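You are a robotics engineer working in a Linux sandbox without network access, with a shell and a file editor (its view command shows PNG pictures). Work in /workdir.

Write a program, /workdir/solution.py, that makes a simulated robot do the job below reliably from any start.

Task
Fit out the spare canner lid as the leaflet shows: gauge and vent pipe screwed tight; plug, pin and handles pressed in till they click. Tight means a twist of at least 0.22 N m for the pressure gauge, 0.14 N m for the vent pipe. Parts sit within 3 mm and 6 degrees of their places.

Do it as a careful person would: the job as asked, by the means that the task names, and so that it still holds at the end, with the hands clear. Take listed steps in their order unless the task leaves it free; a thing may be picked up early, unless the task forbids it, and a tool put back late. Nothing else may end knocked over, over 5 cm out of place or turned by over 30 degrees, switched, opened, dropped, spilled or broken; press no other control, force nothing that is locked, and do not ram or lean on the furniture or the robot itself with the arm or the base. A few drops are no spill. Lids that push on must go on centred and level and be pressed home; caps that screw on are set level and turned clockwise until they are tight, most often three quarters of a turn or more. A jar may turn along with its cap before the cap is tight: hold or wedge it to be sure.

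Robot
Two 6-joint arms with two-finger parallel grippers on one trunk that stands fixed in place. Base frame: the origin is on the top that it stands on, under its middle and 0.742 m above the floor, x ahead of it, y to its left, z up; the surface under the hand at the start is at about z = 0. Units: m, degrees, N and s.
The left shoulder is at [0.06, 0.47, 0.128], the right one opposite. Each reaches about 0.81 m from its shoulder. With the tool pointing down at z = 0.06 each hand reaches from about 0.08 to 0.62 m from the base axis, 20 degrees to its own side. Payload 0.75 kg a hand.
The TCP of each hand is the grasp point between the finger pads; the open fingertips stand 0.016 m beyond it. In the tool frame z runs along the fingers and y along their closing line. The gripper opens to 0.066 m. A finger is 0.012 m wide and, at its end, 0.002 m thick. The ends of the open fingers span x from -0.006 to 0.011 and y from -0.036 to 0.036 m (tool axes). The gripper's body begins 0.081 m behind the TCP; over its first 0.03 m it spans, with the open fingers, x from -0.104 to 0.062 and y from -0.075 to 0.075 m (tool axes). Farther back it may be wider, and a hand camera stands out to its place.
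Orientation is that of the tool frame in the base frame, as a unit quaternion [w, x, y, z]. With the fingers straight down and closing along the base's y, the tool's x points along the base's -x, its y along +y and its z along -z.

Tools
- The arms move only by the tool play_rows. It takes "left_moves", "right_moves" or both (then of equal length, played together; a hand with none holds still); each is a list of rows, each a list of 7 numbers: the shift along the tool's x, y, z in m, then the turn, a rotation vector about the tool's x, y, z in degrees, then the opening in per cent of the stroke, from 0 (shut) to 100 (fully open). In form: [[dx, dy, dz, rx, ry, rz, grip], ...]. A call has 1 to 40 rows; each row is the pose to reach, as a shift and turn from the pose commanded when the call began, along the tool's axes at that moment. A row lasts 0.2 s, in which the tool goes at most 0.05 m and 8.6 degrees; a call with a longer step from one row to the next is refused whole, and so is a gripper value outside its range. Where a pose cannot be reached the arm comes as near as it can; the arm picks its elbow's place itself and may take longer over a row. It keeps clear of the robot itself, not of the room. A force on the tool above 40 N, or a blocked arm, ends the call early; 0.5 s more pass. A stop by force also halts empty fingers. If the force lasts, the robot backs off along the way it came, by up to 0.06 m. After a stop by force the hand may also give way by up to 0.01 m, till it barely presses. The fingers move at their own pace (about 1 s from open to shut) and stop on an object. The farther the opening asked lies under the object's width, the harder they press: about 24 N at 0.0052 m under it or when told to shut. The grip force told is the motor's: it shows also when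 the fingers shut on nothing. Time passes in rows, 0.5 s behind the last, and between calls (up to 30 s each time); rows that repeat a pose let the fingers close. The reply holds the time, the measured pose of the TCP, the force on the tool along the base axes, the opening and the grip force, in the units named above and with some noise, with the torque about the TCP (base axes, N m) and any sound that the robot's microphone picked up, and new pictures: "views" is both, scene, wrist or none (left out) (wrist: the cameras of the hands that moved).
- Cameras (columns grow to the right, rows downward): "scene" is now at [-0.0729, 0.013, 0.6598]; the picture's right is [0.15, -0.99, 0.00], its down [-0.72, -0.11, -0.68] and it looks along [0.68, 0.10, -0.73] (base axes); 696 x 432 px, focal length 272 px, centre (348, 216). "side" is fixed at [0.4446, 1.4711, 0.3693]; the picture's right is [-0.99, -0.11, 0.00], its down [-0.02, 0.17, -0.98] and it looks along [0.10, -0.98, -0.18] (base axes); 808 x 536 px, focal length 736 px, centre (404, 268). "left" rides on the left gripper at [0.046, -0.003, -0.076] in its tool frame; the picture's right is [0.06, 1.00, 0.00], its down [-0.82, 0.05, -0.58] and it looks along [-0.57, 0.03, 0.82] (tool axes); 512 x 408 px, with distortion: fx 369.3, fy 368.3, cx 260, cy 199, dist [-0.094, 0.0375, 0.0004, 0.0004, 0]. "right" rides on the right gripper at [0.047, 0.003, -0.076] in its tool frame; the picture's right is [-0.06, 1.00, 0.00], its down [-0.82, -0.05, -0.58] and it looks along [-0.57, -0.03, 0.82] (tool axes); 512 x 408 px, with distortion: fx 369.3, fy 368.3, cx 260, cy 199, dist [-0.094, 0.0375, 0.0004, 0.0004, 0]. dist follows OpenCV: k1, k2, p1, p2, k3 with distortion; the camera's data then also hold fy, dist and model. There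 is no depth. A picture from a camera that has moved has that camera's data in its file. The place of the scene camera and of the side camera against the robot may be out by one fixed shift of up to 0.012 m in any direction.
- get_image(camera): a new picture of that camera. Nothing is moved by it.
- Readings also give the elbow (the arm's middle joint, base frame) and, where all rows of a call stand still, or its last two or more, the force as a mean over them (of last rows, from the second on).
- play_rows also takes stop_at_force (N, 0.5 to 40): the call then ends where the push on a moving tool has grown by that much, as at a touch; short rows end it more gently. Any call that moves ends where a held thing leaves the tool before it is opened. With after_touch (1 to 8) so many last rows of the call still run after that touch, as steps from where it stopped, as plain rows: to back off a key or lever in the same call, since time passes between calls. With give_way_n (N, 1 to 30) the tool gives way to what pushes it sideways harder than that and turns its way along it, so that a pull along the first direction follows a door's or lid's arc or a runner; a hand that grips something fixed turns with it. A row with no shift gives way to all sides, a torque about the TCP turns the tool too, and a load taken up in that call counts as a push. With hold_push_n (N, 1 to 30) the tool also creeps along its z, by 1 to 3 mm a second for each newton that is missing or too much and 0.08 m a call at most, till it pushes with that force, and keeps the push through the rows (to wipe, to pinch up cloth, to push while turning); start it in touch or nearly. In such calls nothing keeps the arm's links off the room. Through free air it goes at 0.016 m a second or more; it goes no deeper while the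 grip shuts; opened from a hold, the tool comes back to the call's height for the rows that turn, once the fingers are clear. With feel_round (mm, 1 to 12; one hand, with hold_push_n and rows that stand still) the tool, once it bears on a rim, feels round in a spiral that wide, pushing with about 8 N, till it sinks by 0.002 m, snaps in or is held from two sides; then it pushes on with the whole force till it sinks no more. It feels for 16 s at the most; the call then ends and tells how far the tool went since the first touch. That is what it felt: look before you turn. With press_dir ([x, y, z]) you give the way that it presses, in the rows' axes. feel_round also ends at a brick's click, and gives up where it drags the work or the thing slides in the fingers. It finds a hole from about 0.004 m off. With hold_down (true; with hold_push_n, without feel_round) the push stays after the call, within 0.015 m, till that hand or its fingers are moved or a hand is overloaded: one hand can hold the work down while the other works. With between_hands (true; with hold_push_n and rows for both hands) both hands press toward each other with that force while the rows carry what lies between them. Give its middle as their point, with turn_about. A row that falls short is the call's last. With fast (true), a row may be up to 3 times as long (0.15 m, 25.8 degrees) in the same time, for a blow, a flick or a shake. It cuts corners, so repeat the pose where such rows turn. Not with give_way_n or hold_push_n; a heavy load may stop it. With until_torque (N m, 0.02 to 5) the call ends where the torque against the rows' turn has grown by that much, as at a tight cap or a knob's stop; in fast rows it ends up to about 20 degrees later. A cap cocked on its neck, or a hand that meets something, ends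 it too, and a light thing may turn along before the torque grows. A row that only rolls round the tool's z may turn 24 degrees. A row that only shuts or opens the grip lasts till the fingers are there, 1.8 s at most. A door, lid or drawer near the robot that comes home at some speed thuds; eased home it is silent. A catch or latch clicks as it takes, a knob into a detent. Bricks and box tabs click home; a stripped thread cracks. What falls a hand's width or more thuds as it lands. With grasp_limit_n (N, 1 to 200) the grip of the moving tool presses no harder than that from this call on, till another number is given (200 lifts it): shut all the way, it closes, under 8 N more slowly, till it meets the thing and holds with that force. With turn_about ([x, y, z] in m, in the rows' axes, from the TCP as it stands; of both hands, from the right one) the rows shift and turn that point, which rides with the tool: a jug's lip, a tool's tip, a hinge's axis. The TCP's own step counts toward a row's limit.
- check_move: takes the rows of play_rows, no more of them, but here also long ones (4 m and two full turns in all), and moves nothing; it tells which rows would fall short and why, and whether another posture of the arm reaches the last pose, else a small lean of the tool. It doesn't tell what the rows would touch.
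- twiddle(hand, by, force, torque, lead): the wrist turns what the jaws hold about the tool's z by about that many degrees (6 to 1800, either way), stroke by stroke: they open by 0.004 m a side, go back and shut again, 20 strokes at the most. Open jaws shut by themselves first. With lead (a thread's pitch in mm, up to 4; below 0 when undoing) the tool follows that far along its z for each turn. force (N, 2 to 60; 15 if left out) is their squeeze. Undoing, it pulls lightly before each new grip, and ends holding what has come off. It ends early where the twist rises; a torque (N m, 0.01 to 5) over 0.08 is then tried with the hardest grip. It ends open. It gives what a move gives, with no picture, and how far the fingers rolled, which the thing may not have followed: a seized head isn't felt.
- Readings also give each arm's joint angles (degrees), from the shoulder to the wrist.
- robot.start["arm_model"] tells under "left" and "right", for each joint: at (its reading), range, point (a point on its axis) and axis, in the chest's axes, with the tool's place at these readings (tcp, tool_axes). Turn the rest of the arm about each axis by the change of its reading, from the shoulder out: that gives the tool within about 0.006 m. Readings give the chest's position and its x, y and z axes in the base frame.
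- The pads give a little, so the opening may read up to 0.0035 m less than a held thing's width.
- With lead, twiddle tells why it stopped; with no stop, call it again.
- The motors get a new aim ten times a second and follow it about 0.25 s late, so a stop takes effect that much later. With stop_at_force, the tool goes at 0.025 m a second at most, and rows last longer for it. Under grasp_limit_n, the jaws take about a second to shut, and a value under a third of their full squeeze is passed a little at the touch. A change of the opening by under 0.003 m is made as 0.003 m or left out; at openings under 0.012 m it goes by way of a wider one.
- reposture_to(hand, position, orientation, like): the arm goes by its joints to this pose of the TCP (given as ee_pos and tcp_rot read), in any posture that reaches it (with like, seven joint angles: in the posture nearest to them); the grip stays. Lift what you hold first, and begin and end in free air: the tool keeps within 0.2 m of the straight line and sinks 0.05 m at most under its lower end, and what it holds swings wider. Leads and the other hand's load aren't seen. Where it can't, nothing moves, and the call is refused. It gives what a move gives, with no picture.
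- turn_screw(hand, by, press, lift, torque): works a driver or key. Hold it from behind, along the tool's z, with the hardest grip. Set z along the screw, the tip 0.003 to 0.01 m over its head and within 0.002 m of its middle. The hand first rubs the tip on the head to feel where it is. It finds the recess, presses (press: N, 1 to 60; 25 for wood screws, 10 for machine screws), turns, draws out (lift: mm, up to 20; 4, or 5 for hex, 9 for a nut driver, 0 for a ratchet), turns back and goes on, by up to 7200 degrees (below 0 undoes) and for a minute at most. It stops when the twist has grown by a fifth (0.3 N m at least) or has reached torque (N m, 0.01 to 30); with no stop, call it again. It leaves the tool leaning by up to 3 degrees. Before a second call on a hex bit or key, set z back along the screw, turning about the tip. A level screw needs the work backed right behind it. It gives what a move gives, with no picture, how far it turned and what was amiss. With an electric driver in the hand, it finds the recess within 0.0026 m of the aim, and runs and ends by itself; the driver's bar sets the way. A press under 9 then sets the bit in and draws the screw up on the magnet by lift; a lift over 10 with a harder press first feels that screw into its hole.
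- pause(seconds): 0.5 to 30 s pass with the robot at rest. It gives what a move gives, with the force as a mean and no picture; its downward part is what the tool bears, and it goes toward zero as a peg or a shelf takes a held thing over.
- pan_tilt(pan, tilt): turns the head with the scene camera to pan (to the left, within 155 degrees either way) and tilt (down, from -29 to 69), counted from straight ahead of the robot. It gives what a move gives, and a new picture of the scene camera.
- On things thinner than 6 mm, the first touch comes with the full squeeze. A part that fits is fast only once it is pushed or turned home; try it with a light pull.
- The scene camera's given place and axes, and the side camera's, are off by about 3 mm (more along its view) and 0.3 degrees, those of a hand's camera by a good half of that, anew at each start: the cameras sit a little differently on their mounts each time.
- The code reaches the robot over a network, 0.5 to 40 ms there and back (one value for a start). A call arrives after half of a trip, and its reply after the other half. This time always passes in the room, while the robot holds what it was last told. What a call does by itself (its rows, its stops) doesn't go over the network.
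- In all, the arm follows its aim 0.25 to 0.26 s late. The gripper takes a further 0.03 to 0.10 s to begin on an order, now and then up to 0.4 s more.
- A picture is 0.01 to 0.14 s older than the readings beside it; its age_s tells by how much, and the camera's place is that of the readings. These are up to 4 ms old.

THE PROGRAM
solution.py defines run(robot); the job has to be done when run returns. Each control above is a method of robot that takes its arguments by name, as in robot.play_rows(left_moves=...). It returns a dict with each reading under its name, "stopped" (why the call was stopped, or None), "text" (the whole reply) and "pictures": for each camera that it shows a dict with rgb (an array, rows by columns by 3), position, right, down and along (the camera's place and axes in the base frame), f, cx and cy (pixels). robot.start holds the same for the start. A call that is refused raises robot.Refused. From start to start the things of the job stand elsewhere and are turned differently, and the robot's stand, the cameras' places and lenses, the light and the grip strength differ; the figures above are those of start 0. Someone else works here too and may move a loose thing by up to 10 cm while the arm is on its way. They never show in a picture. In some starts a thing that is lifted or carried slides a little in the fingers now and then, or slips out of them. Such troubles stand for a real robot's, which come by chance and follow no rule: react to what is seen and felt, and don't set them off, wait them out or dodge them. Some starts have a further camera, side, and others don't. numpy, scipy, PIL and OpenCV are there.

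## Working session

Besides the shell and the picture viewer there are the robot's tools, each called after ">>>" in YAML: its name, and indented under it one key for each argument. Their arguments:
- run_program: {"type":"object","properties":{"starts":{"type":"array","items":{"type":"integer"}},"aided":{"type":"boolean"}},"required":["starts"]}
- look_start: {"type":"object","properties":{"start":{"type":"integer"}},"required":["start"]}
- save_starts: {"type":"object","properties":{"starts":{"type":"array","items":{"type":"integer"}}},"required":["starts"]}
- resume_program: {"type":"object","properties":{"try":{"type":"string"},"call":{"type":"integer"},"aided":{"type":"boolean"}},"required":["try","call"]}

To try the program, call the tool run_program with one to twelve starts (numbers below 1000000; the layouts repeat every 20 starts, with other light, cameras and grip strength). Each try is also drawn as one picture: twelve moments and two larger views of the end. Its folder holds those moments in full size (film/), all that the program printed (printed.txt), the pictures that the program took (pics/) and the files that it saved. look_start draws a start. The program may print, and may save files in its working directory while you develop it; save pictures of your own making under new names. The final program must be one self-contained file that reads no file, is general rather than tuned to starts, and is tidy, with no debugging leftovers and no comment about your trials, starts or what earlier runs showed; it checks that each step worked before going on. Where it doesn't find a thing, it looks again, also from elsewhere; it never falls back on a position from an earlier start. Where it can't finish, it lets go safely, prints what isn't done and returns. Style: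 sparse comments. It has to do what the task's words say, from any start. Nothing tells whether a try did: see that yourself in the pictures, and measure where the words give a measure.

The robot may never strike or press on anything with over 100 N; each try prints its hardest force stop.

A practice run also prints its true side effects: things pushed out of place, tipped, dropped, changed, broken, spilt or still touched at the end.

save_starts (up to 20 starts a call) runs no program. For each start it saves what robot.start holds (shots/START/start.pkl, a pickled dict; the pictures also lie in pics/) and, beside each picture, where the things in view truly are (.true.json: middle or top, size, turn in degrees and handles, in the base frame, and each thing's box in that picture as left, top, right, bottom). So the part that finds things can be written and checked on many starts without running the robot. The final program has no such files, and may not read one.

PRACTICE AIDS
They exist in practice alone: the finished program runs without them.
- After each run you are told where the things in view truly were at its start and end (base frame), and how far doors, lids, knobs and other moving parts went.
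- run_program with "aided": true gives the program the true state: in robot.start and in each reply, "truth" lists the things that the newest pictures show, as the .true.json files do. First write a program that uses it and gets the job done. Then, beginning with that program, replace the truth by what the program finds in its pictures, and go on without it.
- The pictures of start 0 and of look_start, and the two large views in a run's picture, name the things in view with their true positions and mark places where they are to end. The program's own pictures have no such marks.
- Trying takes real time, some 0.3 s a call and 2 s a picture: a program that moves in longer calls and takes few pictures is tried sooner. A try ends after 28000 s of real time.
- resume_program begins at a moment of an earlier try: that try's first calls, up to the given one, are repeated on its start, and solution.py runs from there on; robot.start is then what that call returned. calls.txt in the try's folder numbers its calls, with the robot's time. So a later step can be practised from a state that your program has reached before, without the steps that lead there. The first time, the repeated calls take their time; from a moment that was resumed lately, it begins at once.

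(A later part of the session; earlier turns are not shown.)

```bash
cd /workdir; wc -l src/*.py; cat src/a_math.py src/b_shapes.py
```

```text
  102 src/a_math.py
  227 src/b_shapes.py
  292 src/c_vision.py
  278 src/d_arm.py
  259 src/e_plan.py
  606 src/f_job.py
   14 src/z_run.py
 1778 total
"""Fit out the spare canner lid: washer, gauge, vent pipe, weight, rings, plug, pin, handles.

All poses are 4 x 4 matrices in the lid's frame (origin on the table under the lid's middle).
Both arms are calibrated against the lid with their own cameras; parts are found by fitting
edge models to the pictures.
"""
import contextlib
import copy
import itertools
import operator

import cv2
import numpy as np
from scipy.spatial.transform import Rotation

X, Y, Z = np.eye(3)
MM = 0.001
rad, deg, norm, by_cost = np.radians, np.degrees, np.linalg.norm, operator.itemgetter(0)


def rot(v):
    return cv2.Rodrigues(np.asarray(v, float))[0]


def rotvec(R):
    return Rotation.from_matrix(R).as_rotvec()


def pose(R=None, p=(0, 0, 0)):
    T = np.eye(4)
    if R is not None:
        T[:3, :3] = R
    T[:3, 3] = p
    return T


def shift(p):
    return pose(None, p)


def spin(axis, degrees):
    return pose(rot(axis * rad(degrees)))


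def inv(T):
    return pose(T[:3, :3].T, -T[:3, :3].T @ T[:3, 3])


def apply(T, points):
    return np.asarray(points) @ T[:3, :3].T + T[:3, 3]


def apply_all(poses, points):
    return points @ poses[:, :3, :3].transpose(0, 2, 1) + poses[:, None, :3, 3]


def twist(x):
    return pose(rot(x[3:]), x[:3])


def untwist(T):
    return np.r_[T[:3, 3], rotvec(T[:3, :3])]


def unit(v):
    return v / np.maximum(norm(v, axis=-1, keepdims=True), 1e-12)


def angle(a, b):
    return deg(np.arccos(np.clip(unit(a) @ unit(b), -1, 1)))


def yaw_of(T):
    return deg(np.arctan2(T[1, 0], T[0, 0]))


def on_table(T):
    return shift(T[:3, 3] * [1, 1, 0]) @ spin(Z, yaw_of(T))


def turn_onto(a, b):
    return rot(unit(np.cross(a, b) + 1e-9 * np.roll(a, 1)) * rad(angle(a, b)))


def between(A, B, t):
    R = A[:3, :3] @ rot(t * rotvec(A[:3, :3].T @ B[:3, :3]))
    return pose(R, A[:3, 3] + t * (B - A)[:3, 3])


def spread(mm, degrees):
    """Information matrix of a pose known to so many mm and degrees (one value or three each)."""
    return np.diag(np.r_[np.ones(3) * mm * MM, np.ones(3) * rad(degrees)] ** -2.0)


class Trouble(Exception):
    """A step that did not work out, and may be tried again."""


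class Lost(Exception):
    """The job cannot go on."""


# ---------------------------------------------------------------- shapes

class Solid:
    """A box, or a cylinder along its own z that may have a bore; edges may be rounded off."""

    def __init__(self, T, half, cylinder, bore=0.0, fillet=0.0, drawn=(0, 1, 2)):
        self.T, self.back, self.half = T, inv(T), np.array(half, float)
        self.cylinder, self.bore, self.fillet, self.drawn = cylinder, bore, fillet, drawn

    def moved(self, T):
        return Solid(T @ self.T, self.half, self.cylinder, self.bore, self.fillet, self.drawn)

    def edges(self, eye, step):
        """Points and tangents of the sharp edges, and of the contours that the eye sees."""
        h, eye, found = self.half, apply(self.back, eye), []

        def add(points, tangents, first, second, fillet):
            tangents = np.broadcast_to(tangents, points.shape)
            if fillet:
                out = unit(np.cross(tangents, eye - points))
                a, b = (out * first).sum(1), (out * second).sum(1)
                points = points + fillet * (out * np.sign(a + b)[:, None] - first - second)
                points, tangents = points[a * b > 0], tangents[a * b > 0]
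            found.append((points, tangents))

        def line(centre, axis):
            n = max(1, round(2 * h[axis] / step))
            return centre + np.outer((np.arange(n) + 0.5) / n * 2 - 1, np.eye(3)[axis] * (h - self.fillet))

        if self.cylinder:
            for r in filter(None, (h[0], self.bore)):
                n = max(8, round(2 * np.pi * r / step))
                a = (np.arange(n) + 0.5) * 2 * np.pi / n
                out = np.c_[np.cos(a), np.sin(a), np.zeros(n)]
                for end in (-Z, Z):
                    add(r * out + end * h, out[:, [1, 0, 2]] * [-1, 1, 0], out, end, self.fillet * (r == h[0]))
            if norm(eye[:2]) > h[0]:
                for a in np.arctan2(eye[1], eye[0]) + np.arccos(h[0] / norm(eye[:2])) * np.array([-1, 1]):
                    add(line(h * [np.cos(a), np.sin(a), 0], 2), Z, X, Y, 0)
        else:
            for axis, u, v in itertools.product(self.drawn, (-1, 1), (-1, 1)):
                along, first, second = np.roll(np.diag([1.0, u, v]), axis, 1)
                add(line((first + second) * h, axis), along, first, second, self.fillet)
        points, tangents = map(np.vstack, zip(*found))
        return apply(self.T, points), tangents @ self.T[:3, :3].T

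    def crossing(self, points, eye):
        """Where the line from each point (0) to the eye (1) enters the solid, and if it does."""
        skin = 0.15 * MM + 0.3 * self.fillet
        p, h = apply(self.back, points), self.half - skin
        d = apply(self.back, eye) - p + 1e-12

        def in_circle(r):
            a, b = (d[:, :2] ** 2).sum(1), (p[:, :2] * d[:, :2]).sum(1)
            root = np.sqrt(np.maximum(b * b - a * ((p[:, :2] ** 2).sum(1) - r * r), 0))
            return (-b - root) / a, (-b + root) / a

        lo, hi = (-h * np.sign(d) - p) / d, (h * np.sign(d) - p) / d
        if self.cylinder:
            lo[:, :2], hi[:, :2] = (t[:, None] for t in in_circle(h[0]))
        lo, hi = lo.max(1), hi.min(1)
        if self.bore:
            start, end = in_circle(self.bore + skin)
            hi = np.where((start < hi) & (hi < end), start, hi)
        return hi, lo < hi

    def distance(self, points):
        p = np.abs(apply(self.back, points))
        if self.cylinder:
            d = np.stack([np.hypot(p[..., 0], p[..., 1]), p[..., 2]], -1) - self.half[1:]
        else:
            d = p - self.half
        return norm(np.maximum(d, 0), axis=-1) + np.minimum(d.max(-1), 0)


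def disc(r, z0, z1, x=0, y=0, bore=0, fillet=0, drawn=(2,)):
    half = np.array([r, r, (z1 - z0) / 2]) * MM
    return Solid(shift(np.array([x, y, (z0 + z1) / 2]) * MM), half, True, bore * MM, fillet * MM, drawn)


def block(hx, hy, z0, z1, x=0, y=0, fillet=0, drawn=(0, 1, 2)):
    half = np.array([hx, hy, (z1 - z0) / 2]) * MM
    return Solid(shift(np.array([x, y, (z0 + z1) / 2]) * MM), half, False, 0, fillet * MM, drawn)


def placed(shape, T):
    return [solid.moved(T) for solid in shape]


def covered(shape, points, eye):
    hidden = np.zeros(len(points), bool)
    for solid in shape:
        at, hit = solid.crossing(points, eye)
        hidden |= hit & (at > 0)
    return hidden


def outline(shape, eye, step):
    """The edges of a shape that the eye sees: points, tangents, and which lie on its silhouette."""
    points, tangents = map(np.vstack, zip(*(s.edges(eye, step) for s in shape if s.drawn)))
    hidden, inner = np.zeros((2, len(points)), bool)
    for solid in shape:
        at, hit = solid.crossing(points, eye)
        hidden |= hit & (at > 0)
        inner |= hit
    return points[~hidden], tangents[~hidden], ~inner[~hidden]


def hull(shape, step):
    """Points along all edges and round sides of a shape."""
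    sharp = [Solid(s.T, s.half, s.cylinder) for s in shape]
    return np.vstack([s.edges(apply(s.T, rot(Z * a) @ X), step)[0] for s in sharp for a in (0, 1.05, 2.1)[:1 + 2 * s.cylinder]])


def clearance(points, margins, shape):
    """How far the points stay clear of the table and of a shape, beyond their margins."""
    least = (points[..., 2] - margins).min()
    low, high = points.reshape(-1, 3).min(0), points.reshape(-1, 3).max(0)
    for solid in shape:
        centre, extent = solid.T[:3, 3], np.abs(solid.T[:3, :3]) @ solid.half
        if norm(np.maximum(np.maximum(low - centre, centre - high) - extent, 0)) - np.max(margins) < least:
            least = min(least, (solid.distance(points) - margins).min())
    return least


LID = [disc(135, 12, 26), disc(14, 53, 56.4), disc(4.2, 56.4, 71),
       disc(13, 53, 55.3, y=72), disc(3, 55.3, 65.5, y=72),
       disc(12, 53, 61.6, y=-72, bore=5.4), disc(9, 53, 61.6, x=-72, bore=3.9)]
for sign in (1, -1):
    LID += [block(29, 28, 21, 28.2, y=148 * sign), block(19.6, 2.7, 28.2, 40.2, y=160.4 * sign)]
LID += [disc(132 - 6.5 * k, 13, 31 + 5.45 * k, drawn=()) for k in range(5)]
BOARD = [block(160, 360, 0, 12, x=10)]
HOLDERS = [block(30, 3, 12, 20, x=25, y=y + aside) for y in (235, 320) for aside in (-12.5, 12.5)]
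HOLDERS += [disc(11, 12, 20, 30, -240), disc(10, 12, 20, 30, -310), disc(4.2, 12, 22, 100, -240),
            disc(9, 12, 20, 100, -310), disc(4.2, 20, 32, 100, -310), disc(3.2, 12, 20, 110, 235)]
LEAFLET = [block(1.5, 210, 0, 304, x=1.5).moved(shift((0.19, 0.22, 0.002)) @ spin(Y, 30))]


def behind_leaflet(ahead, aside):
    """The room that the leaflet's stand takes up, with so many mm to spare."""
    return [block(80, 210 + aside, 0, 310, x=80).moved(shift((0.19 - ahead * MM, 0.22, 0)) @ spin(Y, 30)),
            block(100, 210 + aside, 0, 10, x=292 - ahead, y=220)]


# ---------------------------------------------------------------- parts

class Kind:
    """A sort of part. Its origin is the middle of its underside, and z points up once it is fitted.

    It is let go at `drop` over its seat, and has to be brought in from `entry` over that (mm).
    A grip is a point, a turn (y is the closing line) and a width; paint tests a pixel's colour.
    """

    def __init__(self, name, shape, grips, rests, entry, drop, finish=None, torque=0.0, turns=None,
                 paint=lambda red, yellow, light: True):
        self.name, self.shape, self.finish, self.torque, self.paint = name, shape, finish, torque, paint
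        self.entry, self.drop, self.round = entry * MM, drop * MM, turns is None
        self.hull = hull(shape, 5 * MM)
        self.middle = Z * self.hull[:, 2].max() / 2
        self.radius = norm(self.hull - self.middle, axis=1).max()
        self.grips = [(shift(np.multiply(at, MM)) @ turn, width * MM) for at, turn, width in grips]
        self.rests = [shift(-Z * ((self.hull - self.middle) @ T[2, :3]).min()) @ T @ shift(-self.middle) for T in rests]
        self.alike = [spin(Z, a) for a in range(0, 360, 15 if self.round else 180)]
        self.turns = [T[:3, :3] for T in turns or (
            spin(Z, 137.5 * i) @ spin(Y, deg(np.arccos(1 - i / 110))) for i in np.arange(0.5, 220))]


def turnings(yaws, pitches, rolls, first=(np.eye(4),)):
    return [spin(Z, a) @ spin(Y, b) @ spin(X, c) @ T for a in yaws for b in pitches for c in rolls for T in first]


LEVEL, ON_SIDE, ON_END = np.eye(4), spin(X, 90), spin(Y, 90)
WASHER = Kind('washer', [disc(13.5, 0, 4, bore=5.5)], [((0, 0, 2), LEVEL, 27), ((0, 0, 3.6), LEVEL, 27)], [LEVEL],
              entry=12.1, drop=2.5, paint=lambda red, yellow, light: (red > 0.2) & (yellow > 0.08))
RING = Kind('ring', [disc(22.5, 0, 7, bore=14)], [((0, 0, 3.5), LEVEL, 45)], [LEVEL], entry=45, drop=1)
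VENT = Kind('vent pipe', [disc(13.5, 0, 13.2, bore=4), disc(13.5, 11.8, 14.5, fillet=1.3), disc(3.9, 13, 40, fillet=1.2)],
            [((0, 0, 8), LEVEL, 27), ((0, 0, 20), ON_SIDE, 40)], [LEVEL, ON_END],
            entry=6.2, drop=4, finish='screw', torque=0.14)
WEIGHT = Kind('weight', [disc(21, 0, 4.1, bore=7.3), disc(12.9, 4.1, 27.6, fillet=1.2),
                         disc(8, 25.6, 39, fillet=1), disc(10.7, 36.1, 50.2, fillet=3.2)],
              [((0, 0, 17), LEVEL, 26), ((0, 0, 25.1), ON_SIDE, 50.2)], [LEVEL, spin(Y, 101)], entry=22, drop=0)
PLUG = Kind('plug', [disc(5.3, 0, 10, fillet=2.5), disc(11, 7.2, 19, fillet=1.7)],
            [((0, 0, 14), LEVEL, 22), ((0, 0, 9.5), ON_SIDE, 19)], [LEVEL, ON_END],
            entry=6.2, drop=1, finish='press', paint=lambda red, yellow, light: yellow < -0.05)
PIN = Kind('pin', [disc(4, 0, 11, fillet=3), disc(7.45, 7.3, 25.2, fillet=1.9)],
           [((0, 0, 17), LEVEL, 15), ((0, 0, 12.6), ON_SIDE, 25.2)], [ON_END],
           entry=6.3, drop=1, finish='press', paint=lambda red, yellow, light: (red > 0.28) & (yellow < 0.1))
HANDLE = Kind('handle', [block(45, 14.6, 0, 13.3), block(45, 15, 11.8, 22, fillet=3)],
              [((x, 0, 11), turn, width) for x in (0, -25, 25) for turn, width in ((LEVEL, 30), (ON_SIDE, 22))],
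              [LEVEL, ON_END, spin(Y, -90)], entry=11, drop=1, finish='press',
              turns=turnings(range(0, 180, 10), (-26, -13, 0, 13, 26), (-16, 0, 16), (LEVEL, ON_SIDE))
              + turnings(range(0, 180, 12), [90], [0]), paint=lambda red, yellow, light: (light < 0.8) & (yellow < 0.12))
GAUGE = Kind('gauge', [block(10, 5.77, 0, 14.1, drawn=(1, 2)).moved(spin(Z, a)) for a in (0, 60, 120)]
             + [disc(5.9, 14.1, 23.2), disc(27.9, -11.2, 11.2, fillet=1.8).moved(shift(Z * 50 * MM) @ ON_SIDE)],
             [((0, 0, 58), LEVEL, 22.4)] + [((0, 0, 50), spin(Y, a) @ spin(Z, 90), 56) for a in (0, -30, 30, -55, 55)],
             [LEVEL, ON_SIDE, spin(X, -90)], entry=6.6, drop=4, finish='screw', torque=0.22,
             turns=turnings(range(0, 360, 12), (-14, 0, 14), (76, 90, 104)) + turnings(range(0, 180, 12), [0], [0]))
GAUGE.alike = [LEVEL]
GAUGE_HEADING = -84  # whole turns and a few degrees later, the dial faces the lock pin
WEIGHT_SHOULDER = 27.6 * MM
CLEAREST_FIRST = [WASHER, RING, PLUG, PIN, WEIGHT, HANDLE, GAUGE, VENT]


class Part:
    """One part: its seat on the lid, the holder where it is kept, and what is known of it so far."""

    def __init__(self, kind, side, seat, holder=None):
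        self.kind, self.side, self.seat = kind, side, shift(np.multiply(seat, MM))
        self.holder = [np.multiply(holder, MM)] if holder else []
        self.T = self.in_hand = self.grasp = self.taken_at = self.taken_from = None
        self.leads, self.views, self.tried, self.clicks = [], [], [], 0
        self.placed = self.done = self.turned_right = False

    def middle(self):
        return apply(self.T, self.kind.middle)

    def solids(self):
        return [] if self.T is None else placed(self.kind.shape, self.T)


def tidy(kind, T):
    """The same pose of a round part, turned about its axis so that its y is level."""
    if kind in (WASHER, RING) and T[2, 2] < 0:
        T = T @ shift(2 * kind.middle) @ spin(X, 180)
    return T @ spin(Z, deg(np.arctan2(T[2, 1], T[2, 0]))) if kind.round else T
```

```bash
cd /workdir; cat src/c_vision.py
```

```text
# ---------------------------------------------------------------- pictures

FINGER = np.array([[-22.9, 6.0, -44.4], [-1.1, -0.1, 15.2], [8.9, 0.15, 16.4], [16.9, 21.3, -27.1]]) * MM


class View:
    """One picture of a hand's camera; its pose follows the arm's current calibration."""

    def __init__(self, arm, picture):
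        self.arm, self.q, self.gap, self.rgb = arm, arm.q.copy(), arm.gap, picture['rgb']
        self.focal = np.array([picture['f'], picture.get('fy', picture['f'])])
        self.centre = np.array([picture['cx'], picture['cy']])
        self.dist = picture.get('dist', np.zeros(5))
        self.size = np.array(self.rgb.shape[1::-1])
        self.smooth = cv2.GaussianBlur(self.rgb.astype(np.float32), (0, 0), 0.7)
        self.mean = cv2.GaussianBlur(self.smooth, (0, 0), 2.5) + 14
        self.free = self.past_fingers()
        self.maps = {}

    @property
    def T(self):
        return self.arm.camera(self.q)

    def project(self, points):
        k1, k2, p1, p2, _ = self.dist
        n = points[..., :2] / np.maximum(points[..., 2:], MM)
        x, y, r2 = n[..., :1], n[..., 1:], (n * n).sum(-1, keepdims=True)
        skew = np.concatenate([2 * p1 * x * y + p2 * (r2 + 2 * x * x),
                               2 * p2 * x * y + p1 * (r2 + 2 * y * y)], -1)
        return (n * (1 + k1 * r2 + k2 * r2 * r2) + skew) * self.focal + self.centre

    def pixels(self, points):
        return self.project(apply(inv(self.T), points))

    def lookup(self, table, uv):
        u, v = np.moveaxis(np.clip(np.rint(uv), 0, self.size - 1).astype(int), -1, 0)
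        return table[..., v, u]

    def finger(self, sign, mount):
        """Corners of a finger's outline in the camera's frame."""
        return apply(inv(mount), (FINGER + Y * self.gap / 2) * [1, sign, 1])

    def past_fingers(self):
        mask = np.ones(self.rgb.shape[:2], np.uint8)
        for sign in (1, -1):
            corners = self.finger(sign, self.arm.mount)
            edge = np.vstack([np.linspace(a, b, 12) for a, b in zip(corners, corners[1:])])
            edge = self.project(edge[np.abs(edge[:, 0] / edge[:, 2]) < 0.85])
            far = self.centre[0] + sign * 600
            hull = np.vstack([[(far, 900), (edge[0, 0], 900)], edge, [(far, edge[-1, 1] - 25)]])
            cv2.fillPoly(mask, [np.rint(hull).astype(np.int32)], 0)
        mask[0] = mask[-1] = mask[:, 0] = mask[:, -1] = 0
        return cv2.erode(mask, np.ones((7, 7), np.uint8)) > 0

    def profile(self, image, uv, normals, steps):
        grid = uv[:, None] + normals[:, None] * steps[:, None]
        return cv2.remap(image, grid.astype(np.float32), None, cv2.INTER_LINEAR, borderMode=cv2.BORDER_REPLICATE)

    def mount_from_fingers(self):
        """How the camera sits against the fingers: normal equations for a twist of its mount."""
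        def marks(x):
            points, tangents = [], []
            for sign in (1, -1):
                corners = self.finger(sign, twist(x) @ self.arm.nominal_mount)
                for a, b, n in zip(corners, corners[1:], (24, 7, 24)):
                    points.append(np.linspace(a, b, n)[1:-1])
                    tangents.append(np.tile((b - a) * sign, (n - 2, 1)))
            points, tangents = np.vstack(points), np.vstack(tangents)
            uv = self.project(points)
            return uv, unit(self.project(points + tangents * 1e-3) - uv)[:, ::-1] * [1, -1]

        x = np.zeros(6)
        for reach in (30, 20, 10, 5, 3, 3):
            (uv, normals), s = marks(x), np.arange(-reach, reach + 0.1, 0.5)
            rise = np.maximum(np.diff(self.profile(self.smooth.mean(2), uv, normals, s)), 0)
            s = s[1:] - 0.25
            share = rise ** 2 * (np.abs(s - s[rise.argmax(1), None]) < 1.6)
            offset = (share * s).sum(1) / (share.sum(1) + 1e-9)
            weight = (rise.max(1) > 5) & (uv > 4).all(1) & (uv < self.size - 5).all(1)
            weight = weight / (1 + (offset / (0.3 * reach)) ** 2)
            J = np.array([((marks(x + step)[0] - uv) * normals).sum(1) for step in np.eye(6) * 1e-5]).T / 1e-5
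            info = J.T @ (J * weight[:, None])
            pull = J.T @ (weight * offset) + info @ x
            x = np.linalg.solve(info + spread(2, 0.3), pull)
        return info, pull

    def sample(self, shape, T, spacing, others=()):
        """Edge points of a shape at T with their pixels, image normals and silhouette flags."""
        M = inv(self.T) @ T
        eye = inv(M)[:3, 3]
        points, tangents, outer = outline(shape, eye, spacing * norm(eye) / self.focal[0])
        uv = self.project(apply(M, points))
        along = unit(self.project(apply(M, points + tangents * 1e-4)) - uv)
        seen = self.lookup(self.free, uv) & ~covered(others, apply(T, points), self.T[:3, 3])
        return points, uv, along[:, ::-1] * [1, -1], outer, seen

    @staticmethod
    def contrast(change, mean):
        """Colour change against the local colour; a change of hue counts more than one of shade."""
        size = norm(mean, axis=-1, keepdims=True)
        shade = (change * mean).sum(-1, keepdims=True) / size ** 2 * mean
        return (shade + 2.5 * (change - shade)) / size

    def nearest_edges(self, uv, normals, reach):
        """Offset to the likeliest edge along each normal, and how clear that edge is."""
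        s = np.arange(-reach - 1, reach + 1.01, 0.5)
        along = normals[:, ::-1] * [1, -1]
        colours = sum(self.profile(self.smooth, uv + k * along, normals, s) for k in (-1.5, 0, 1.5)) / 3
        change, s = colours[:, 2:] - colours[:, :-2], s[1:-1]
        size = norm(change, axis=2)
        e = norm(self.contrast(change, self.profile(self.mean, uv, normals, s)), axis=2)
        peak = (size[:, 1:-1] >= size[:, :-2]) & (size[:, 1:-1] > size[:, 2:])
        liking = peak * (e / (e + 0.06) * np.exp(-(s / reach) ** 2))[:, 1:-1]
        i, k = np.arange(len(uv)), liking.argmax(1) + 1
        a, b, c = size[i, k - 1], size[i, k], size[i, k + 1]
        offset = s[k] + 0.5 * np.clip(0.5 * (a - c) / np.minimum(a - 2 * b + c, -1e-9), -0.5, 0.5)
        return offset, peak[i, k - 1] * e[i, k] ** 2 / (e[i, k] ** 2 + 0.04 ** 2)

    def responses(self, slack, faint=0.025):
        """For eight directions: how much of an edge facing that way lies within slack pixels."""
        if slack not in self.maps:
            image = cv2.GaussianBlur(self.smooth, (0, 0), 0.7)
            gx, gy = (self.contrast(cv2.Sobel(image, -1, *d) / 8, self.mean) for d in ((1, 0), (0, 1)))
            xx, yy, xy = (gx * gx).sum(2), (gy * gy).sum(2), (gx * gy).sum(2)
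            kernel = cv2.getStructuringElement(cv2.MORPH_ELLIPSE, (2 * slack + 1,) * 2)
            maps = []
            for a in np.arange(8) * np.pi / 8:
                e = (np.cos(a) ** 2 * xx + np.sin(2 * a) * xy + np.sin(a) ** 2 * yy).astype(np.float32)
                e = self.free * e / (e + 6 * (xx + yy - e) + faint ** 2)
                maps.append(cv2.GaussianBlur(cv2.dilate(e, kernel), (0, 0), 0.3 + 0.6 * slack))
            self.maps[slack] = np.where(self.free, maps, 0.25).astype(np.float32)
        return self.maps[slack]

    def shows(self, points):
        local = apply(inv(self.T), points)
        return self.lookup(self.free, self.project(local)) & (norm(local[..., :2], axis=-1) < local[..., 2])

    def silhouette(self, solids):
        mask = np.zeros(self.free.shape, np.uint8)
        for solid in solids:
            local = apply(inv(self.T), hull([solid], 0.02))
            local = local[norm(local[:, :2], axis=1) < 1.3 * local[:, 2]]
            if len(local) > 2:
                cv2.fillConvexPoly(mask, cv2.convexHull(np.rint(self.project(local)).astype(np.int32)), 1)
        return cv2.dilate(mask, np.ones((7, 7), np.uint8)) > 0

    def painted(self, kind):
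        """Where the picture has the colour of this kind of part."""
        r, g, b = self.smooth.transpose(2, 0, 1)
        total = r + g + b + 30
        return self.free & kind.paint((r - g) / total, (g - b) / total, total / np.median(total[self.free]))

    def score(self, uv, normals, slack):
        bins = np.rint(np.arctan2(normals[:, 1], normals[:, 0]) * 8 / np.pi).astype(int) % 8
        u, v = np.moveaxis(np.clip(np.rint(uv), 0, self.size - 1).astype(int), -1, 0)
        return self.responses(slack)[bins, v, u]


class Fit:
    """The pose of a shape that best matches the edges in some views, starting from a guess."""

    def __init__(self, shape, T, views, prior, reaches=(6, 4, 3, 2, 2), others=(), slop=0.0, spacing=3):
        guess, drift = T, np.zeros((len(views), 2))
        for reach in reaches:
            self.info, pull, found = np.zeros((6, 6)), np.zeros(6), []
            marks = []
            for view, d in zip(views, drift):
                points, uv, normals, outer, seen = view.sample(shape, T, spacing, others)
                if seen.sum() < 8:
                    found.append(None)
                    continue
                points, uv, normals, outer = points[seen], uv[seen], normals[seen], outer[seen]
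                offset, clear = view.nearest_edges(uv + d, normals, reach)
                weight = np.where(outer, 1, 0.6)
                marks.append((weight * clear * np.exp(-(offset / 1.2) ** 2), weight))
                weight = weight * clear / (1 + (offset / (0.35 * reach)) ** 2)
                M = inv(view.T) @ T
                J = np.array([((view.project(apply(M @ twist(step), points)) - uv) * normals).sum(1)
                              for step in np.eye(6) * 1e-5]).T / 1e-5
                J = np.c_[J, normals]
                H, g = J.T @ (J * weight[:, None]), J.T @ (weight * (offset + normals @ d))
                K = np.linalg.inv(H[6:, 6:] + np.eye(2) / (slop + 1e-3) ** 2)
                self.info += H[:6, :6] - H[:6, 6:] @ K @ H[6:, :6]
                pull += g[:6] - H[:6, 6:] @ K @ g[6:]
                found.append((K, H[6:, :6], g[6:]))
            x = np.linalg.solve(self.info + prior, pull + prior @ untwist(inv(T) @ guess))
            T = T @ twist(x)
            for k, terms in enumerate(found):
                if terms:
                    drift[k] = terms[0] @ (terms[2] - terms[1] @ x)
        self.T = T
        self.count = sum(len(w) for _, w in marks)
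        self.quality = sum(m.sum() for m, _ in marks) / (sum(w.sum() for _, w in marks) + 5)


def peaks(scores, places, apart, count):
    """Indices of the best scores whose places lie apart from each other."""
    scores, best = scores.astype(float), []
    while len(best) < count and np.isfinite(scores.max()):
        best.append(scores.argmax())
        scores[(np.abs(places - places[best[-1]]) < apart).all(1)] = -np.inf
    return best


def locate(shape, view, reach, turn, others=()):
    """Fit a shape that stands within reach (m) and turn (degrees) of where the view expects it."""
    points, _, normals, _, seen = view.sample(shape, np.eye(4), 8, others)
    if reach < 0.05:
        points, normals = points[seen], normals[seen]
    step = 4.5 * norm(view.T[:3, 3]) / view.focal[0]
    across = np.arange(-(reach // step), reach // step + 1) * step
    offsets = np.array(list(itertools.product(across, across, [0])))
    back = inv(view.T)
    guesses, scores = [], []
    for yaw, rise in itertools.product(np.arange(-turn, turn + 0.1, 3), (-0.01, 0, 0.01)):
        T = shift(Z * rise) @ spin(Z, yaw)
        uv = view.project(apply(back, apply(T, points) + offsets[:, None]))
        scores.append(view.score(uv, normals, 3).mean(1))
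        guesses.append(np.c_[offsets + Z * rise, np.zeros((len(offsets), 2)), np.full(len(offsets), rad(yaw))])
    scores, guesses = np.concatenate(scores), np.vstack(guesses)
    fits = [Fit(shape, twist(guesses[k]), [view], spread(10, 4), (10, 8, 6, 4, 3, 2, 2), others, spacing=4)
            for k in peaks(scores, guesses, [1.5 * step, 1.5 * step, 1, 1, 1, 0.07], 4)]
    return max(fits, key=lambda fit: fit.quality)


def search(kind, views, centre, known, keep=6):
    """Likely poses of a part that rests on the table or the known solids, its middle near a point."""
    reach = [0.012 + 0.4 * kind.radius] * 2 + [0.018]
    pixel = min(norm(view.T[:3, 3] - centre) / view.focal[0] for view in views)
    slack = int(np.clip(0.06 * kind.radius / pixel, 2, 6))
    across = [np.arange(-(r // step), r // step + 1) * step for r, step in zip(reach, [1.5 * slack * pixel] * 3)]
    places = centre + np.stack(np.meshgrid(*across, indexing='ij'), -1).reshape(-1, 3)
    poses = np.array([pose(R, centre - R @ kind.middle) for R in kind.turns])
    low = np.array([(kind.hull @ T[2, :3]).min() + T[2, 3] - centre[2] for T in poses])
    afloat = np.min([places[:, 2]] + [solid.distance(places) for solid in known], 0) + low[:, None]
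    scores = -1.0 * (places[:, 2] + low[:, None] < -5 * MM) - 30 * np.maximum(afloat - 4 * MM, 0)
    for view in views:
        cells, index = np.unique(np.rint((view.pixels(places) - view.pixels(centre)) / slack), axis=0,
                                 return_inverse=True)
        for T, score in zip(poses, scores):
            _, uv, normals, outer, _ = view.sample(kind.shape, T, 2.5 * slack)
            weight = np.where(outer, 1, 0.6)
            score += (view.score(uv + slack * cells[:, None], normals, slack) @ weight / (weight.sum() + 5))[index.ravel()]
        best = np.argsort(-scores.max(1))[:max(40, len(poses) // 2)]
        poses, scores = poses[best], scores[best]
    return [shift(places[score.argmax()] - centre) @ T for T, score in zip(poses[:keep], scores)]




def blobs(kind, views, known, spots, count):
    """The spots where something of this size and colour shows that the known solids don't explain."""
    total, weight = np.zeros((2, len(spots)))
    for view in views:
        def blurred(image):
            small = cv2.resize(image.astype(np.float32), None, fx=0.25, fy=0.25, interpolation=cv2.INTER_AREA)
            return cv2.resize(cv2.GaussianBlur(small, (0, 0), 190 * kind.radius), tuple(view.size))

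        unknown, uv = ~view.silhouette(known), view.pixels(spots)
        edges = np.array([blurred(e ** 2 * unknown * view.free) for e in view.responses(0, 0.06)])
        corners = np.sqrt(edges[:4] * edges[4:]).mean(0) * blurred(view.painted(kind) & unknown)
        trust = view.shows(spots) * view.lookup(blurred(view.free), uv) ** 2
        total += trust * view.lookup(corners, uv)
        weight += trust
    return [spots[k] for k in peaks(total / (weight + 0.3), spots, max(0.025, kind.radius), count) if total[k] > 0]


def merit(kind, fit, views, known):
    """How well a fitted part agrees with the edges and colours, and with what it has to rest on."""
    inside = apply(fit.T, kind.middle + 0.8 * (kind.hull - kind.middle))
    share = np.concatenate([view.lookup(view.painted(kind), view.pixels(inside))[view.shows(inside)] for view in views])
    colour = min(1, 0.4 + 2 * share.sum() / (len(share) + 1))
    support = 1 / (1 + (clearance(apply(fit.T, kind.hull), 0, known) / 0.012) ** 4)
    return fit.quality * colour * support * (0.85 if kind is HANDLE and fit.T[2, 2] < -0.5 else 1)




def dial_side(T, views):
    """Positive if the gauge's printed dial lies on the side of its own y, negative if on the other."""
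    u, v = np.mgrid[-24:25, -24:25] * MM
    evidence = 0
    for view, side in itertools.product(views, (1, -1)):
        face = apply(T, np.stack([u, np.full(u.shape, side * 11.2 * MM), v + 50 * MM], -1))
        square_on = side * T[:3, 1] @ unit(view.T[:3, 3] - face[24, 24])
        inside = (np.hypot(u, v) < 21 * MM) & view.shows(face)
        if 0.3 < square_on < 0.9 and inside.sum() > 400:
            grey = view.lookup(view.smooth.mean(2), view.pixels(face))
            ink = (cv2.morphologyEx(grey, cv2.MORPH_CLOSE, np.ones((5, 5))) - grey > 0.17 * grey + 12)[inside].mean()
            say('dial', side, square_on, ink, np.median(grey[inside]))  #D
            evidence += side * square_on * np.clip(ink / 0.05 - 1, -1, 1)
    return evidence
```

```bash
cd /workdir; cat src/d_arm.py
```

```text
# ---------------------------------------------------------------- arms

LINKS = np.array([[0, 0, 0], [0, 0, 0], [0.0595, 0, 0.3], [0, 0, 0.2], [0, 0, 0.1], [0, 0, 0.1997]])
AXES = np.array([Z, Y, Y, Z, Y, Z])
LOW, HIGH = rad([-175, -104, 2, -175, -105, -175]), rad([175, 70, 178, 175, 126, 175])
MASSES = [(1, (0.02, 0, 0.2), 0.8), (2, (0, 0, 0.1), 0.35), (3, (0, 0, 0.05), 0.4),
          (4, (0, 0, 0.05), 0.12), (5, (-0.005, 0, -0.115), 0.6)]
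SAG = rad([0, 0.155, 0.11, 0.6, 0.5, 0])
DEAD_BAND = rad([0.22, 0.57, 0.42, 0.17, 0.12, 0.33])
STIFFNESS = np.array([43, 265, 227, 10.4, 37, 10.4])
STROKE, ROLL = 0.066, np.eye(6)[5]


def frames(q):
    """The frame after each joint, from the shoulder; the last one is the tool's."""
    links = (pose(rot(axis * value), link) for link, axis, value in zip(LINKS, AXES, q))
    return list(itertools.accumulate(links, np.matmul))


def jacobian(q, point=(0, 0, 0)):
    chain = frames(q)
    tip = apply(chain[-1], point)
    axes = np.array([T[:3, :3] @ axis for T, axis in zip(chain, AXES)])
    return np.c_[np.cross(axes, tip - np.array(chain)[:, :3, 3]), axes].T


def sag(q):
    chain = frames(q)
    torque = [sum(np.cross(apply(chain[i], at) - chain[j][:3, 3], -9.8 * kg * Z)
                  for i, at, kg in MASSES if i >= j) @ chain[j][:3, :3] @ AXES[j] for j in range(6)]
    return SAG * torque


def joints_for(T, flipped=False):
    wrist = T[:3, 3] - LINKS[5, 2] * T[:3, 2]
    upper, fore, far = norm(LINKS[2]), LINKS[3, 2] + LINKS[4, 2], norm(wrist)
    if not 0.1 < far < upper + fore:
        return None
    bend = np.arctan2(LINKS[2, 0], LINKS[2, 2])
    waist = np.arctan2(wrist[1], wrist[0])
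    shoulder = (np.arctan2(np.hypot(*wrist[:2]), wrist[2]) - bend
                - np.arccos((upper ** 2 + far ** 2 - fore ** 2) / (2 * upper * far)))
    elbow = np.arccos((far ** 2 - upper ** 2 - fore ** 2) / (2 * upper * fore)) + bend
    M, s = (rot(Z * waist) @ rot(Y * (shoulder + elbow))).T @ T[:3, :3], -1 if flipped else 1
    return np.array([waist, shoulder, elbow, np.arctan2(s * M[1, 2], s * M[0, 2]),
                     s * np.arccos(np.clip(M[2, 2], -1, 1)), np.arctan2(s * M[2, 1], -s * M[2, 0])])


def facing(yaw=0.0, pitch=0.0):
    """Fingers down and the camera looking toward yaw; pitch swings the fingers that way."""
    return spin(Z, yaw) @ spin(Y, 180 - pitch)


class Arm:
    """One arm: its readings, its calibration against the lid, and moves that allow for friction."""

    def __init__(self, robot, side):
        self.robot, self.side, self.sign = robot, side, 1 if side == 'left' else -1
        start = robot.start
        self.shoulder = shift(np.add(start['chest position'], start['arm_model'][side]['point'][1]))
        self.clicks, self.surveys, self.sight = 0, 0, None
        self.parking = rad([-10 * self.sign, -25, 95, 0, 105, 0])
        self.read(start)
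        picture = start['pictures'][side]
        self.nominal_mount = pose(inv(frames(self.q)[-1])[:3, :3] @ self.camera_axes(picture),
                                  (0.0464, -0.0028 * self.sign, -0.0761))
        self.home = shift((-0.3, 0, 0)) @ self.shoulder
        self.sightings, self.finger_info, self.finger_pull = [], np.zeros((6, 6)), np.zeros(6)
        self.adopt(np.zeros(18))
        self.opening, self.trim = STROKE, np.zeros(6)
        self.lose_aim()

    @staticmethod
    def camera_axes(picture):
        axes = np.array([picture['right'], picture['down'], picture['along']]).T
        return Rotation.from_matrix(axes).as_matrix()

    def read(self, reply):
        self.reply, side = reply, self.side
        R = Rotation.from_quat(np.roll(reply[side + '_tcp_rot'], -1)).as_matrix()
        if side in reply.get('pictures', {}) and hasattr(self, 'nominal_mount'):
            R = self.camera_axes(reply['pictures'][side]) @ self.nominal_mount[:3, :3].T
        told = rad(np.delete(reply[side + '_joint angles'], 2)) * np.where(AXES[:, 2], -self.sign, 1)
        q = joints_for(inv(self.shoulder) @ pose(R, reply[side + '_ee_pos']), told[4] < 0)
        self.q = told if q is None or np.abs(q - told).max() > rad(3) else q
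        self.gap = reply[side + '_finger_gap']
        self.force = np.array(reply[side + '_contact_force'])  #D
        self.clicks += any(word in str(reply.get('heard')) for word in ('snap', 'click'))
        self.torque = -R[:, 2] @ reply[side + '_wrist_torque']

    def adopt(self, errors):
        self.errors = errors
        self.base, self.offset = self.home @ twist(errors[:6]), errors[6:12]
        self.mount = twist(errors[12:]) @ self.nominal_mount

    def tool(self, q=None):
        return self.base @ frames((self.q if q is None else q) + self.offset)[-1]

    def camera(self, q):
        return self.tool(q) @ self.mount

    def joints(self, T, margin=4):
        q = joints_for(inv(self.base) @ T)
        if q is None:
            return None
        q = q - self.offset
        inside = (q > LOW + rad(margin)).all() and (q < HIGH - rad(margin)).all()
        return q if inside and q[2] > rad(24 + margin) and q[4] > rad(8 + margin) else None

    def calibrate(self, view, fit):
        """Add a sighting of the lid; refit stand, joint offsets and camera mount to all of them."""
        seen = inv(view.T) @ fit.T
        doubt = 4 * np.linalg.inv(fit.info + spread(30, 10)) + np.linalg.inv(spread(0.4, 0.15))
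        self.sightings.append((view.q, seen, np.linalg.cholesky(np.linalg.inv(doubt)).T))
        prior = np.r_[np.diag(spread((100, 100, 2.5), (0.2, 0.2, 10))), rad([0.5, 1, 1, 2.5, 2.5, 2.5]) ** -2,
                      np.diag(spread(2, 0.2))]
        prior = np.diag(prior)
        prior[12:, 12:] += self.finger_info
        centre = np.linalg.solve(prior, np.r_[np.zeros(12), self.finger_pull])

        def misfit(errors):
            self.adopt(errors)
            return np.concatenate([W @ untwist(inv(self.camera(q) @ M)) for q, M, W in self.sightings])

        x = self.errors
        for _ in range(4):
            r = misfit(x)
            J = np.array([misfit(x + step) - r for step in np.eye(18) * 1e-6]).T / 1e-6
            weight = np.repeat(1 / (1 + (r.reshape(-1, 6) ** 2).sum(1) / 30), 6) if _ > 1 else np.ones(len(r))
            x = x - np.linalg.solve(J.T @ (J * weight[:, None]) + prior, J.T @ (weight * r) + prior @ (x - centre))
        self.adopt(x)

    def rows(self, aims):
        back = inv(frames(self.aim)[-1])
        steps = np.array([untwist(back @ frames(aim)[-1]) for aim in aims])
        rows = np.c_[steps[:, :3], deg(steps[:, 3:]), np.full(len(steps), 100 * self.opening / STROKE)]
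        return {self.side + '_moves': rows.tolist()}

    def may_go(self, q):
        """Asks the robot whether it would let the arm go there, with a little to spare."""
        aims = [*np.linspace(self.aim, q - sag(q), 8)[1:], q - sag(q) + rad([0, 0, 0.8, 0, 0, 0])]
        (name, rows), = self.rows(aims).items()
        for before, row in zip(rows, rows[1:]):
            if norm(np.subtract(row, before)[3:6]) > 180:
                row[3:6] = np.multiply(row[3:6], 1 - 360 / norm(row[3:6])).tolist()
        text = self.robot.check_move(**{name: rows})['text']
        note('may', q=q, side=self.side, text=text)  #D
        return str(len(rows)) not in text.split('(')[0]

    def play(self, aims, may_stop=False, **options):
        """Send joint aims as rows; tells whether the call stopped early."""
        steps, aim = [], self.aim
        for goal in aims:
            step = untwist(inv(frames(aim)[-1]) @ frames(goal)[-1])
            n = 1 + int(max(norm(step[:3]) / 0.035, norm(step[3:]) / rad(7.5), np.abs(goal - aim).max() / rad(9)))
            steps += list(np.linspace(aim, goal, 1 + (n if (goal - aim)[:5].any() else 1))[1:])
            aim = goal
        for k in range(0, len(steps), 40):
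            self.read(self.robot.play_rows(**self.rows(steps[k:k + 40]), **options))
            self.aim = steps[k:k + 40][-1]
            if 'out of reach' in self.reply['text'] and np.abs(self.q - self.aim).max() > rad(5):
                self.lose_aim()
                raise Trouble('the arm fell short')
            if self.reply['stopped']:
                self.lose_aim()
                if may_stop:
                    return True
                raise Trouble(self.reply['stopped'])
        return False

    def lose_aim(self):
        self.wind, self.goal = np.zeros(6), self.q
        self.aim = self.q - sag(self.q) + self.trim

    def anchor(self):
        """In free air: take up where the joints have come to rest against their aim."""
        ideal = self.q - sag(self.q) + self.wind
        self.goal, self.trim = self.q, np.clip(self.aim - ideal, -rad(0.6), rad(0.6))
        self.aim = ideal + self.trim

    def follow(self, path, touching=False):
        """Move through joint positions, leading each joint by its sag and its friction."""
        if not touching:
            self.anchor()
        fading, aims = 0.5 ** (min(1, np.abs(path[-1] - self.goal).max()) / len(path)), []
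        for q in path:
            self.wind = np.clip(self.wind + 4 * (q - self.goal), -DEAD_BAND, DEAD_BAND)
            self.goal, self.trim = q, self.trim * fading
            aims.append(q - sag(q) + self.wind + self.trim)
        self.play(aims + aims[-1:])

    def relax(self):
        """Stop pressing on whatever the hand touches."""
        self.wind, self.goal = np.zeros(6), self.q
        self.play(np.linspace(self.aim, self.q - sag(self.q) + self.trim, 4)[1:], may_stop=True)

    def swing(self, *stops):
        """Move by the joints through some positions, easing in and out."""
        stops = np.array([self.q, *stops])
        way = np.r_[0, np.cumsum(np.abs(np.diff(stops, axis=0) * [1, 1, 1, 0.7, 0.7, 0.5]).max(1) + 1e-9)]
        n = int(way[-1] / rad(3)) + 2
        ease = way[-1] * (1 - np.cos(np.pi * np.arange(1, n + 1) / n)) / 2
        self.follow(np.array([np.interp(ease, way, joint) for joint in stops.T]).T)

    def slide(self, T, step=0.012, touching=False):
        """Move the tool along a straight line."""
        start = self.tool(self.goal if touching else self.q)
        change = untwist(inv(start) @ T)
        n = int(max(norm(change[:3]) / step, norm(change[3:]) / rad(4))) + 1
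        path = [self.joints(between(start, T, k / n), margin=0) for k in range(1, n + 1)]
        if any(q is None for q in path) or np.abs(np.diff([self.q] + path, axis=0)).max() > 1:
            raise Trouble('out of reach')
        self.follow(path, touching)

    def settle(self, T, point=(0, 0, 0), within=(0.4, 0.4, 1.0), tilt=1.0, tries=14):
        """Nudge the joints until the tool's point is within so many mm of where T has it."""
        tolerance = np.r_[np.multiply(within, MM), rad([tilt] * 3)]
        for _ in range(tries):
            now = self.tool()
            error = np.r_[apply(T, point) - apply(now, point), rotvec(T[:3, :3] @ now[:3, :3].T)] / tolerance
            self.anchor()
            if norm(error[:2]) < 1 and np.abs(error[2:]).max() < 1:
                return True
            J = np.kron(np.eye(2), self.base[:3, :3]) @ jacobian(self.q + self.offset, point) / tolerance[:, None]
            grain = rad([0.08, 0.2, 0.15, 0.3, 0.25, 0.5])
            options = []
            for used in map(np.array, itertools.product((False, True), repeat=6)):
                dq = np.zeros(6)
                A = J[:, used]
                dq[used] = np.linalg.solve(A.T @ A + np.diag(0.02 / grain[used] ** 2), A.T @ error)
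                noise = 0.2 * (np.array([0.1, 0.15, 0.15, 0.1, 0.1, 0.1]) * rad(1) * norm(J, axis=0))[used] ** 2
                options.append((norm(J @ dq - error) ** 2 + noise.sum() + 9 * (not used.any()), dq))
            dq = np.clip(min(options, key=lambda option: option[0])[1], -0.03, 0.03)
            wind = np.where(dq == 0, 0.7 * self.wind, np.clip(self.wind + 12 * dq, -0.8 * DEAD_BAND, 0.8 * DEAD_BAND))
            wind = np.where(dq * self.wind > 0, np.sign(dq) * np.maximum(np.abs(wind), np.abs(self.wind)), wind)
            change, self.wind = 0.8 * dq + wind - self.wind, wind
            self.play([self.aim + change * t for t in (0.6, 1)])
        return False

    def roll(self, to, pace, **options):
        """Turn the last joint alone, to so many degrees."""
        way = rad(to) - self.aim[5]
        n = int(abs(way) / rad(pace)) + 1
        self.wind[5] = np.sign(way) * DEAD_BAND[5]
        return self.play([self.aim + ROLL * way * min(k / n, 1) for k in range(1, n + 2)], **options)

    def push(self, force, **options):
        """Creep straight down until the tool bears with this force."""
        down = -frames(self.aim)[-1][2, :3]
        stopped = self.play([self.aim] * 3, may_stop=True, hold_push_n=force, press_dir=down.tolist(), **options)
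        self.lose_aim()
        return stopped

    def feel(self):
        """Feel round for a hole. The robot's aim wanders meanwhile, and only a stop brings it back."""
        if not self.push(8, feel_round=4):
            self.play([self.aim + rad([0, 0.8, 0, 0, 0, 0])], may_stop=True, stop_at_force=0.5)
        self.push(1)

    def look(self):
        self.play([self.aim], views='wrist')
        return View(self, self.reply['pictures'][self.side])

    def fingers(self, opening):
        if opening != self.opening:
            self.opening = opening
            self.play([self.aim] * 2, may_stop=True, grasp_limit_n=200)

    def holds(self):
        return self.opening == 0 and self.gap > 3 * MM

    def aimed_at(self, point, yaw, pitch, distance):
        """The tool pose from which the camera has a point in the clear part of its picture."""
        T = facing(yaw, pitch)
        camera = T @ self.mount
        return shift(point - unit(camera[:3, 2] - 0.12 * camera[:3, 1]) * distance - camera[:3, 3]) @ T
```

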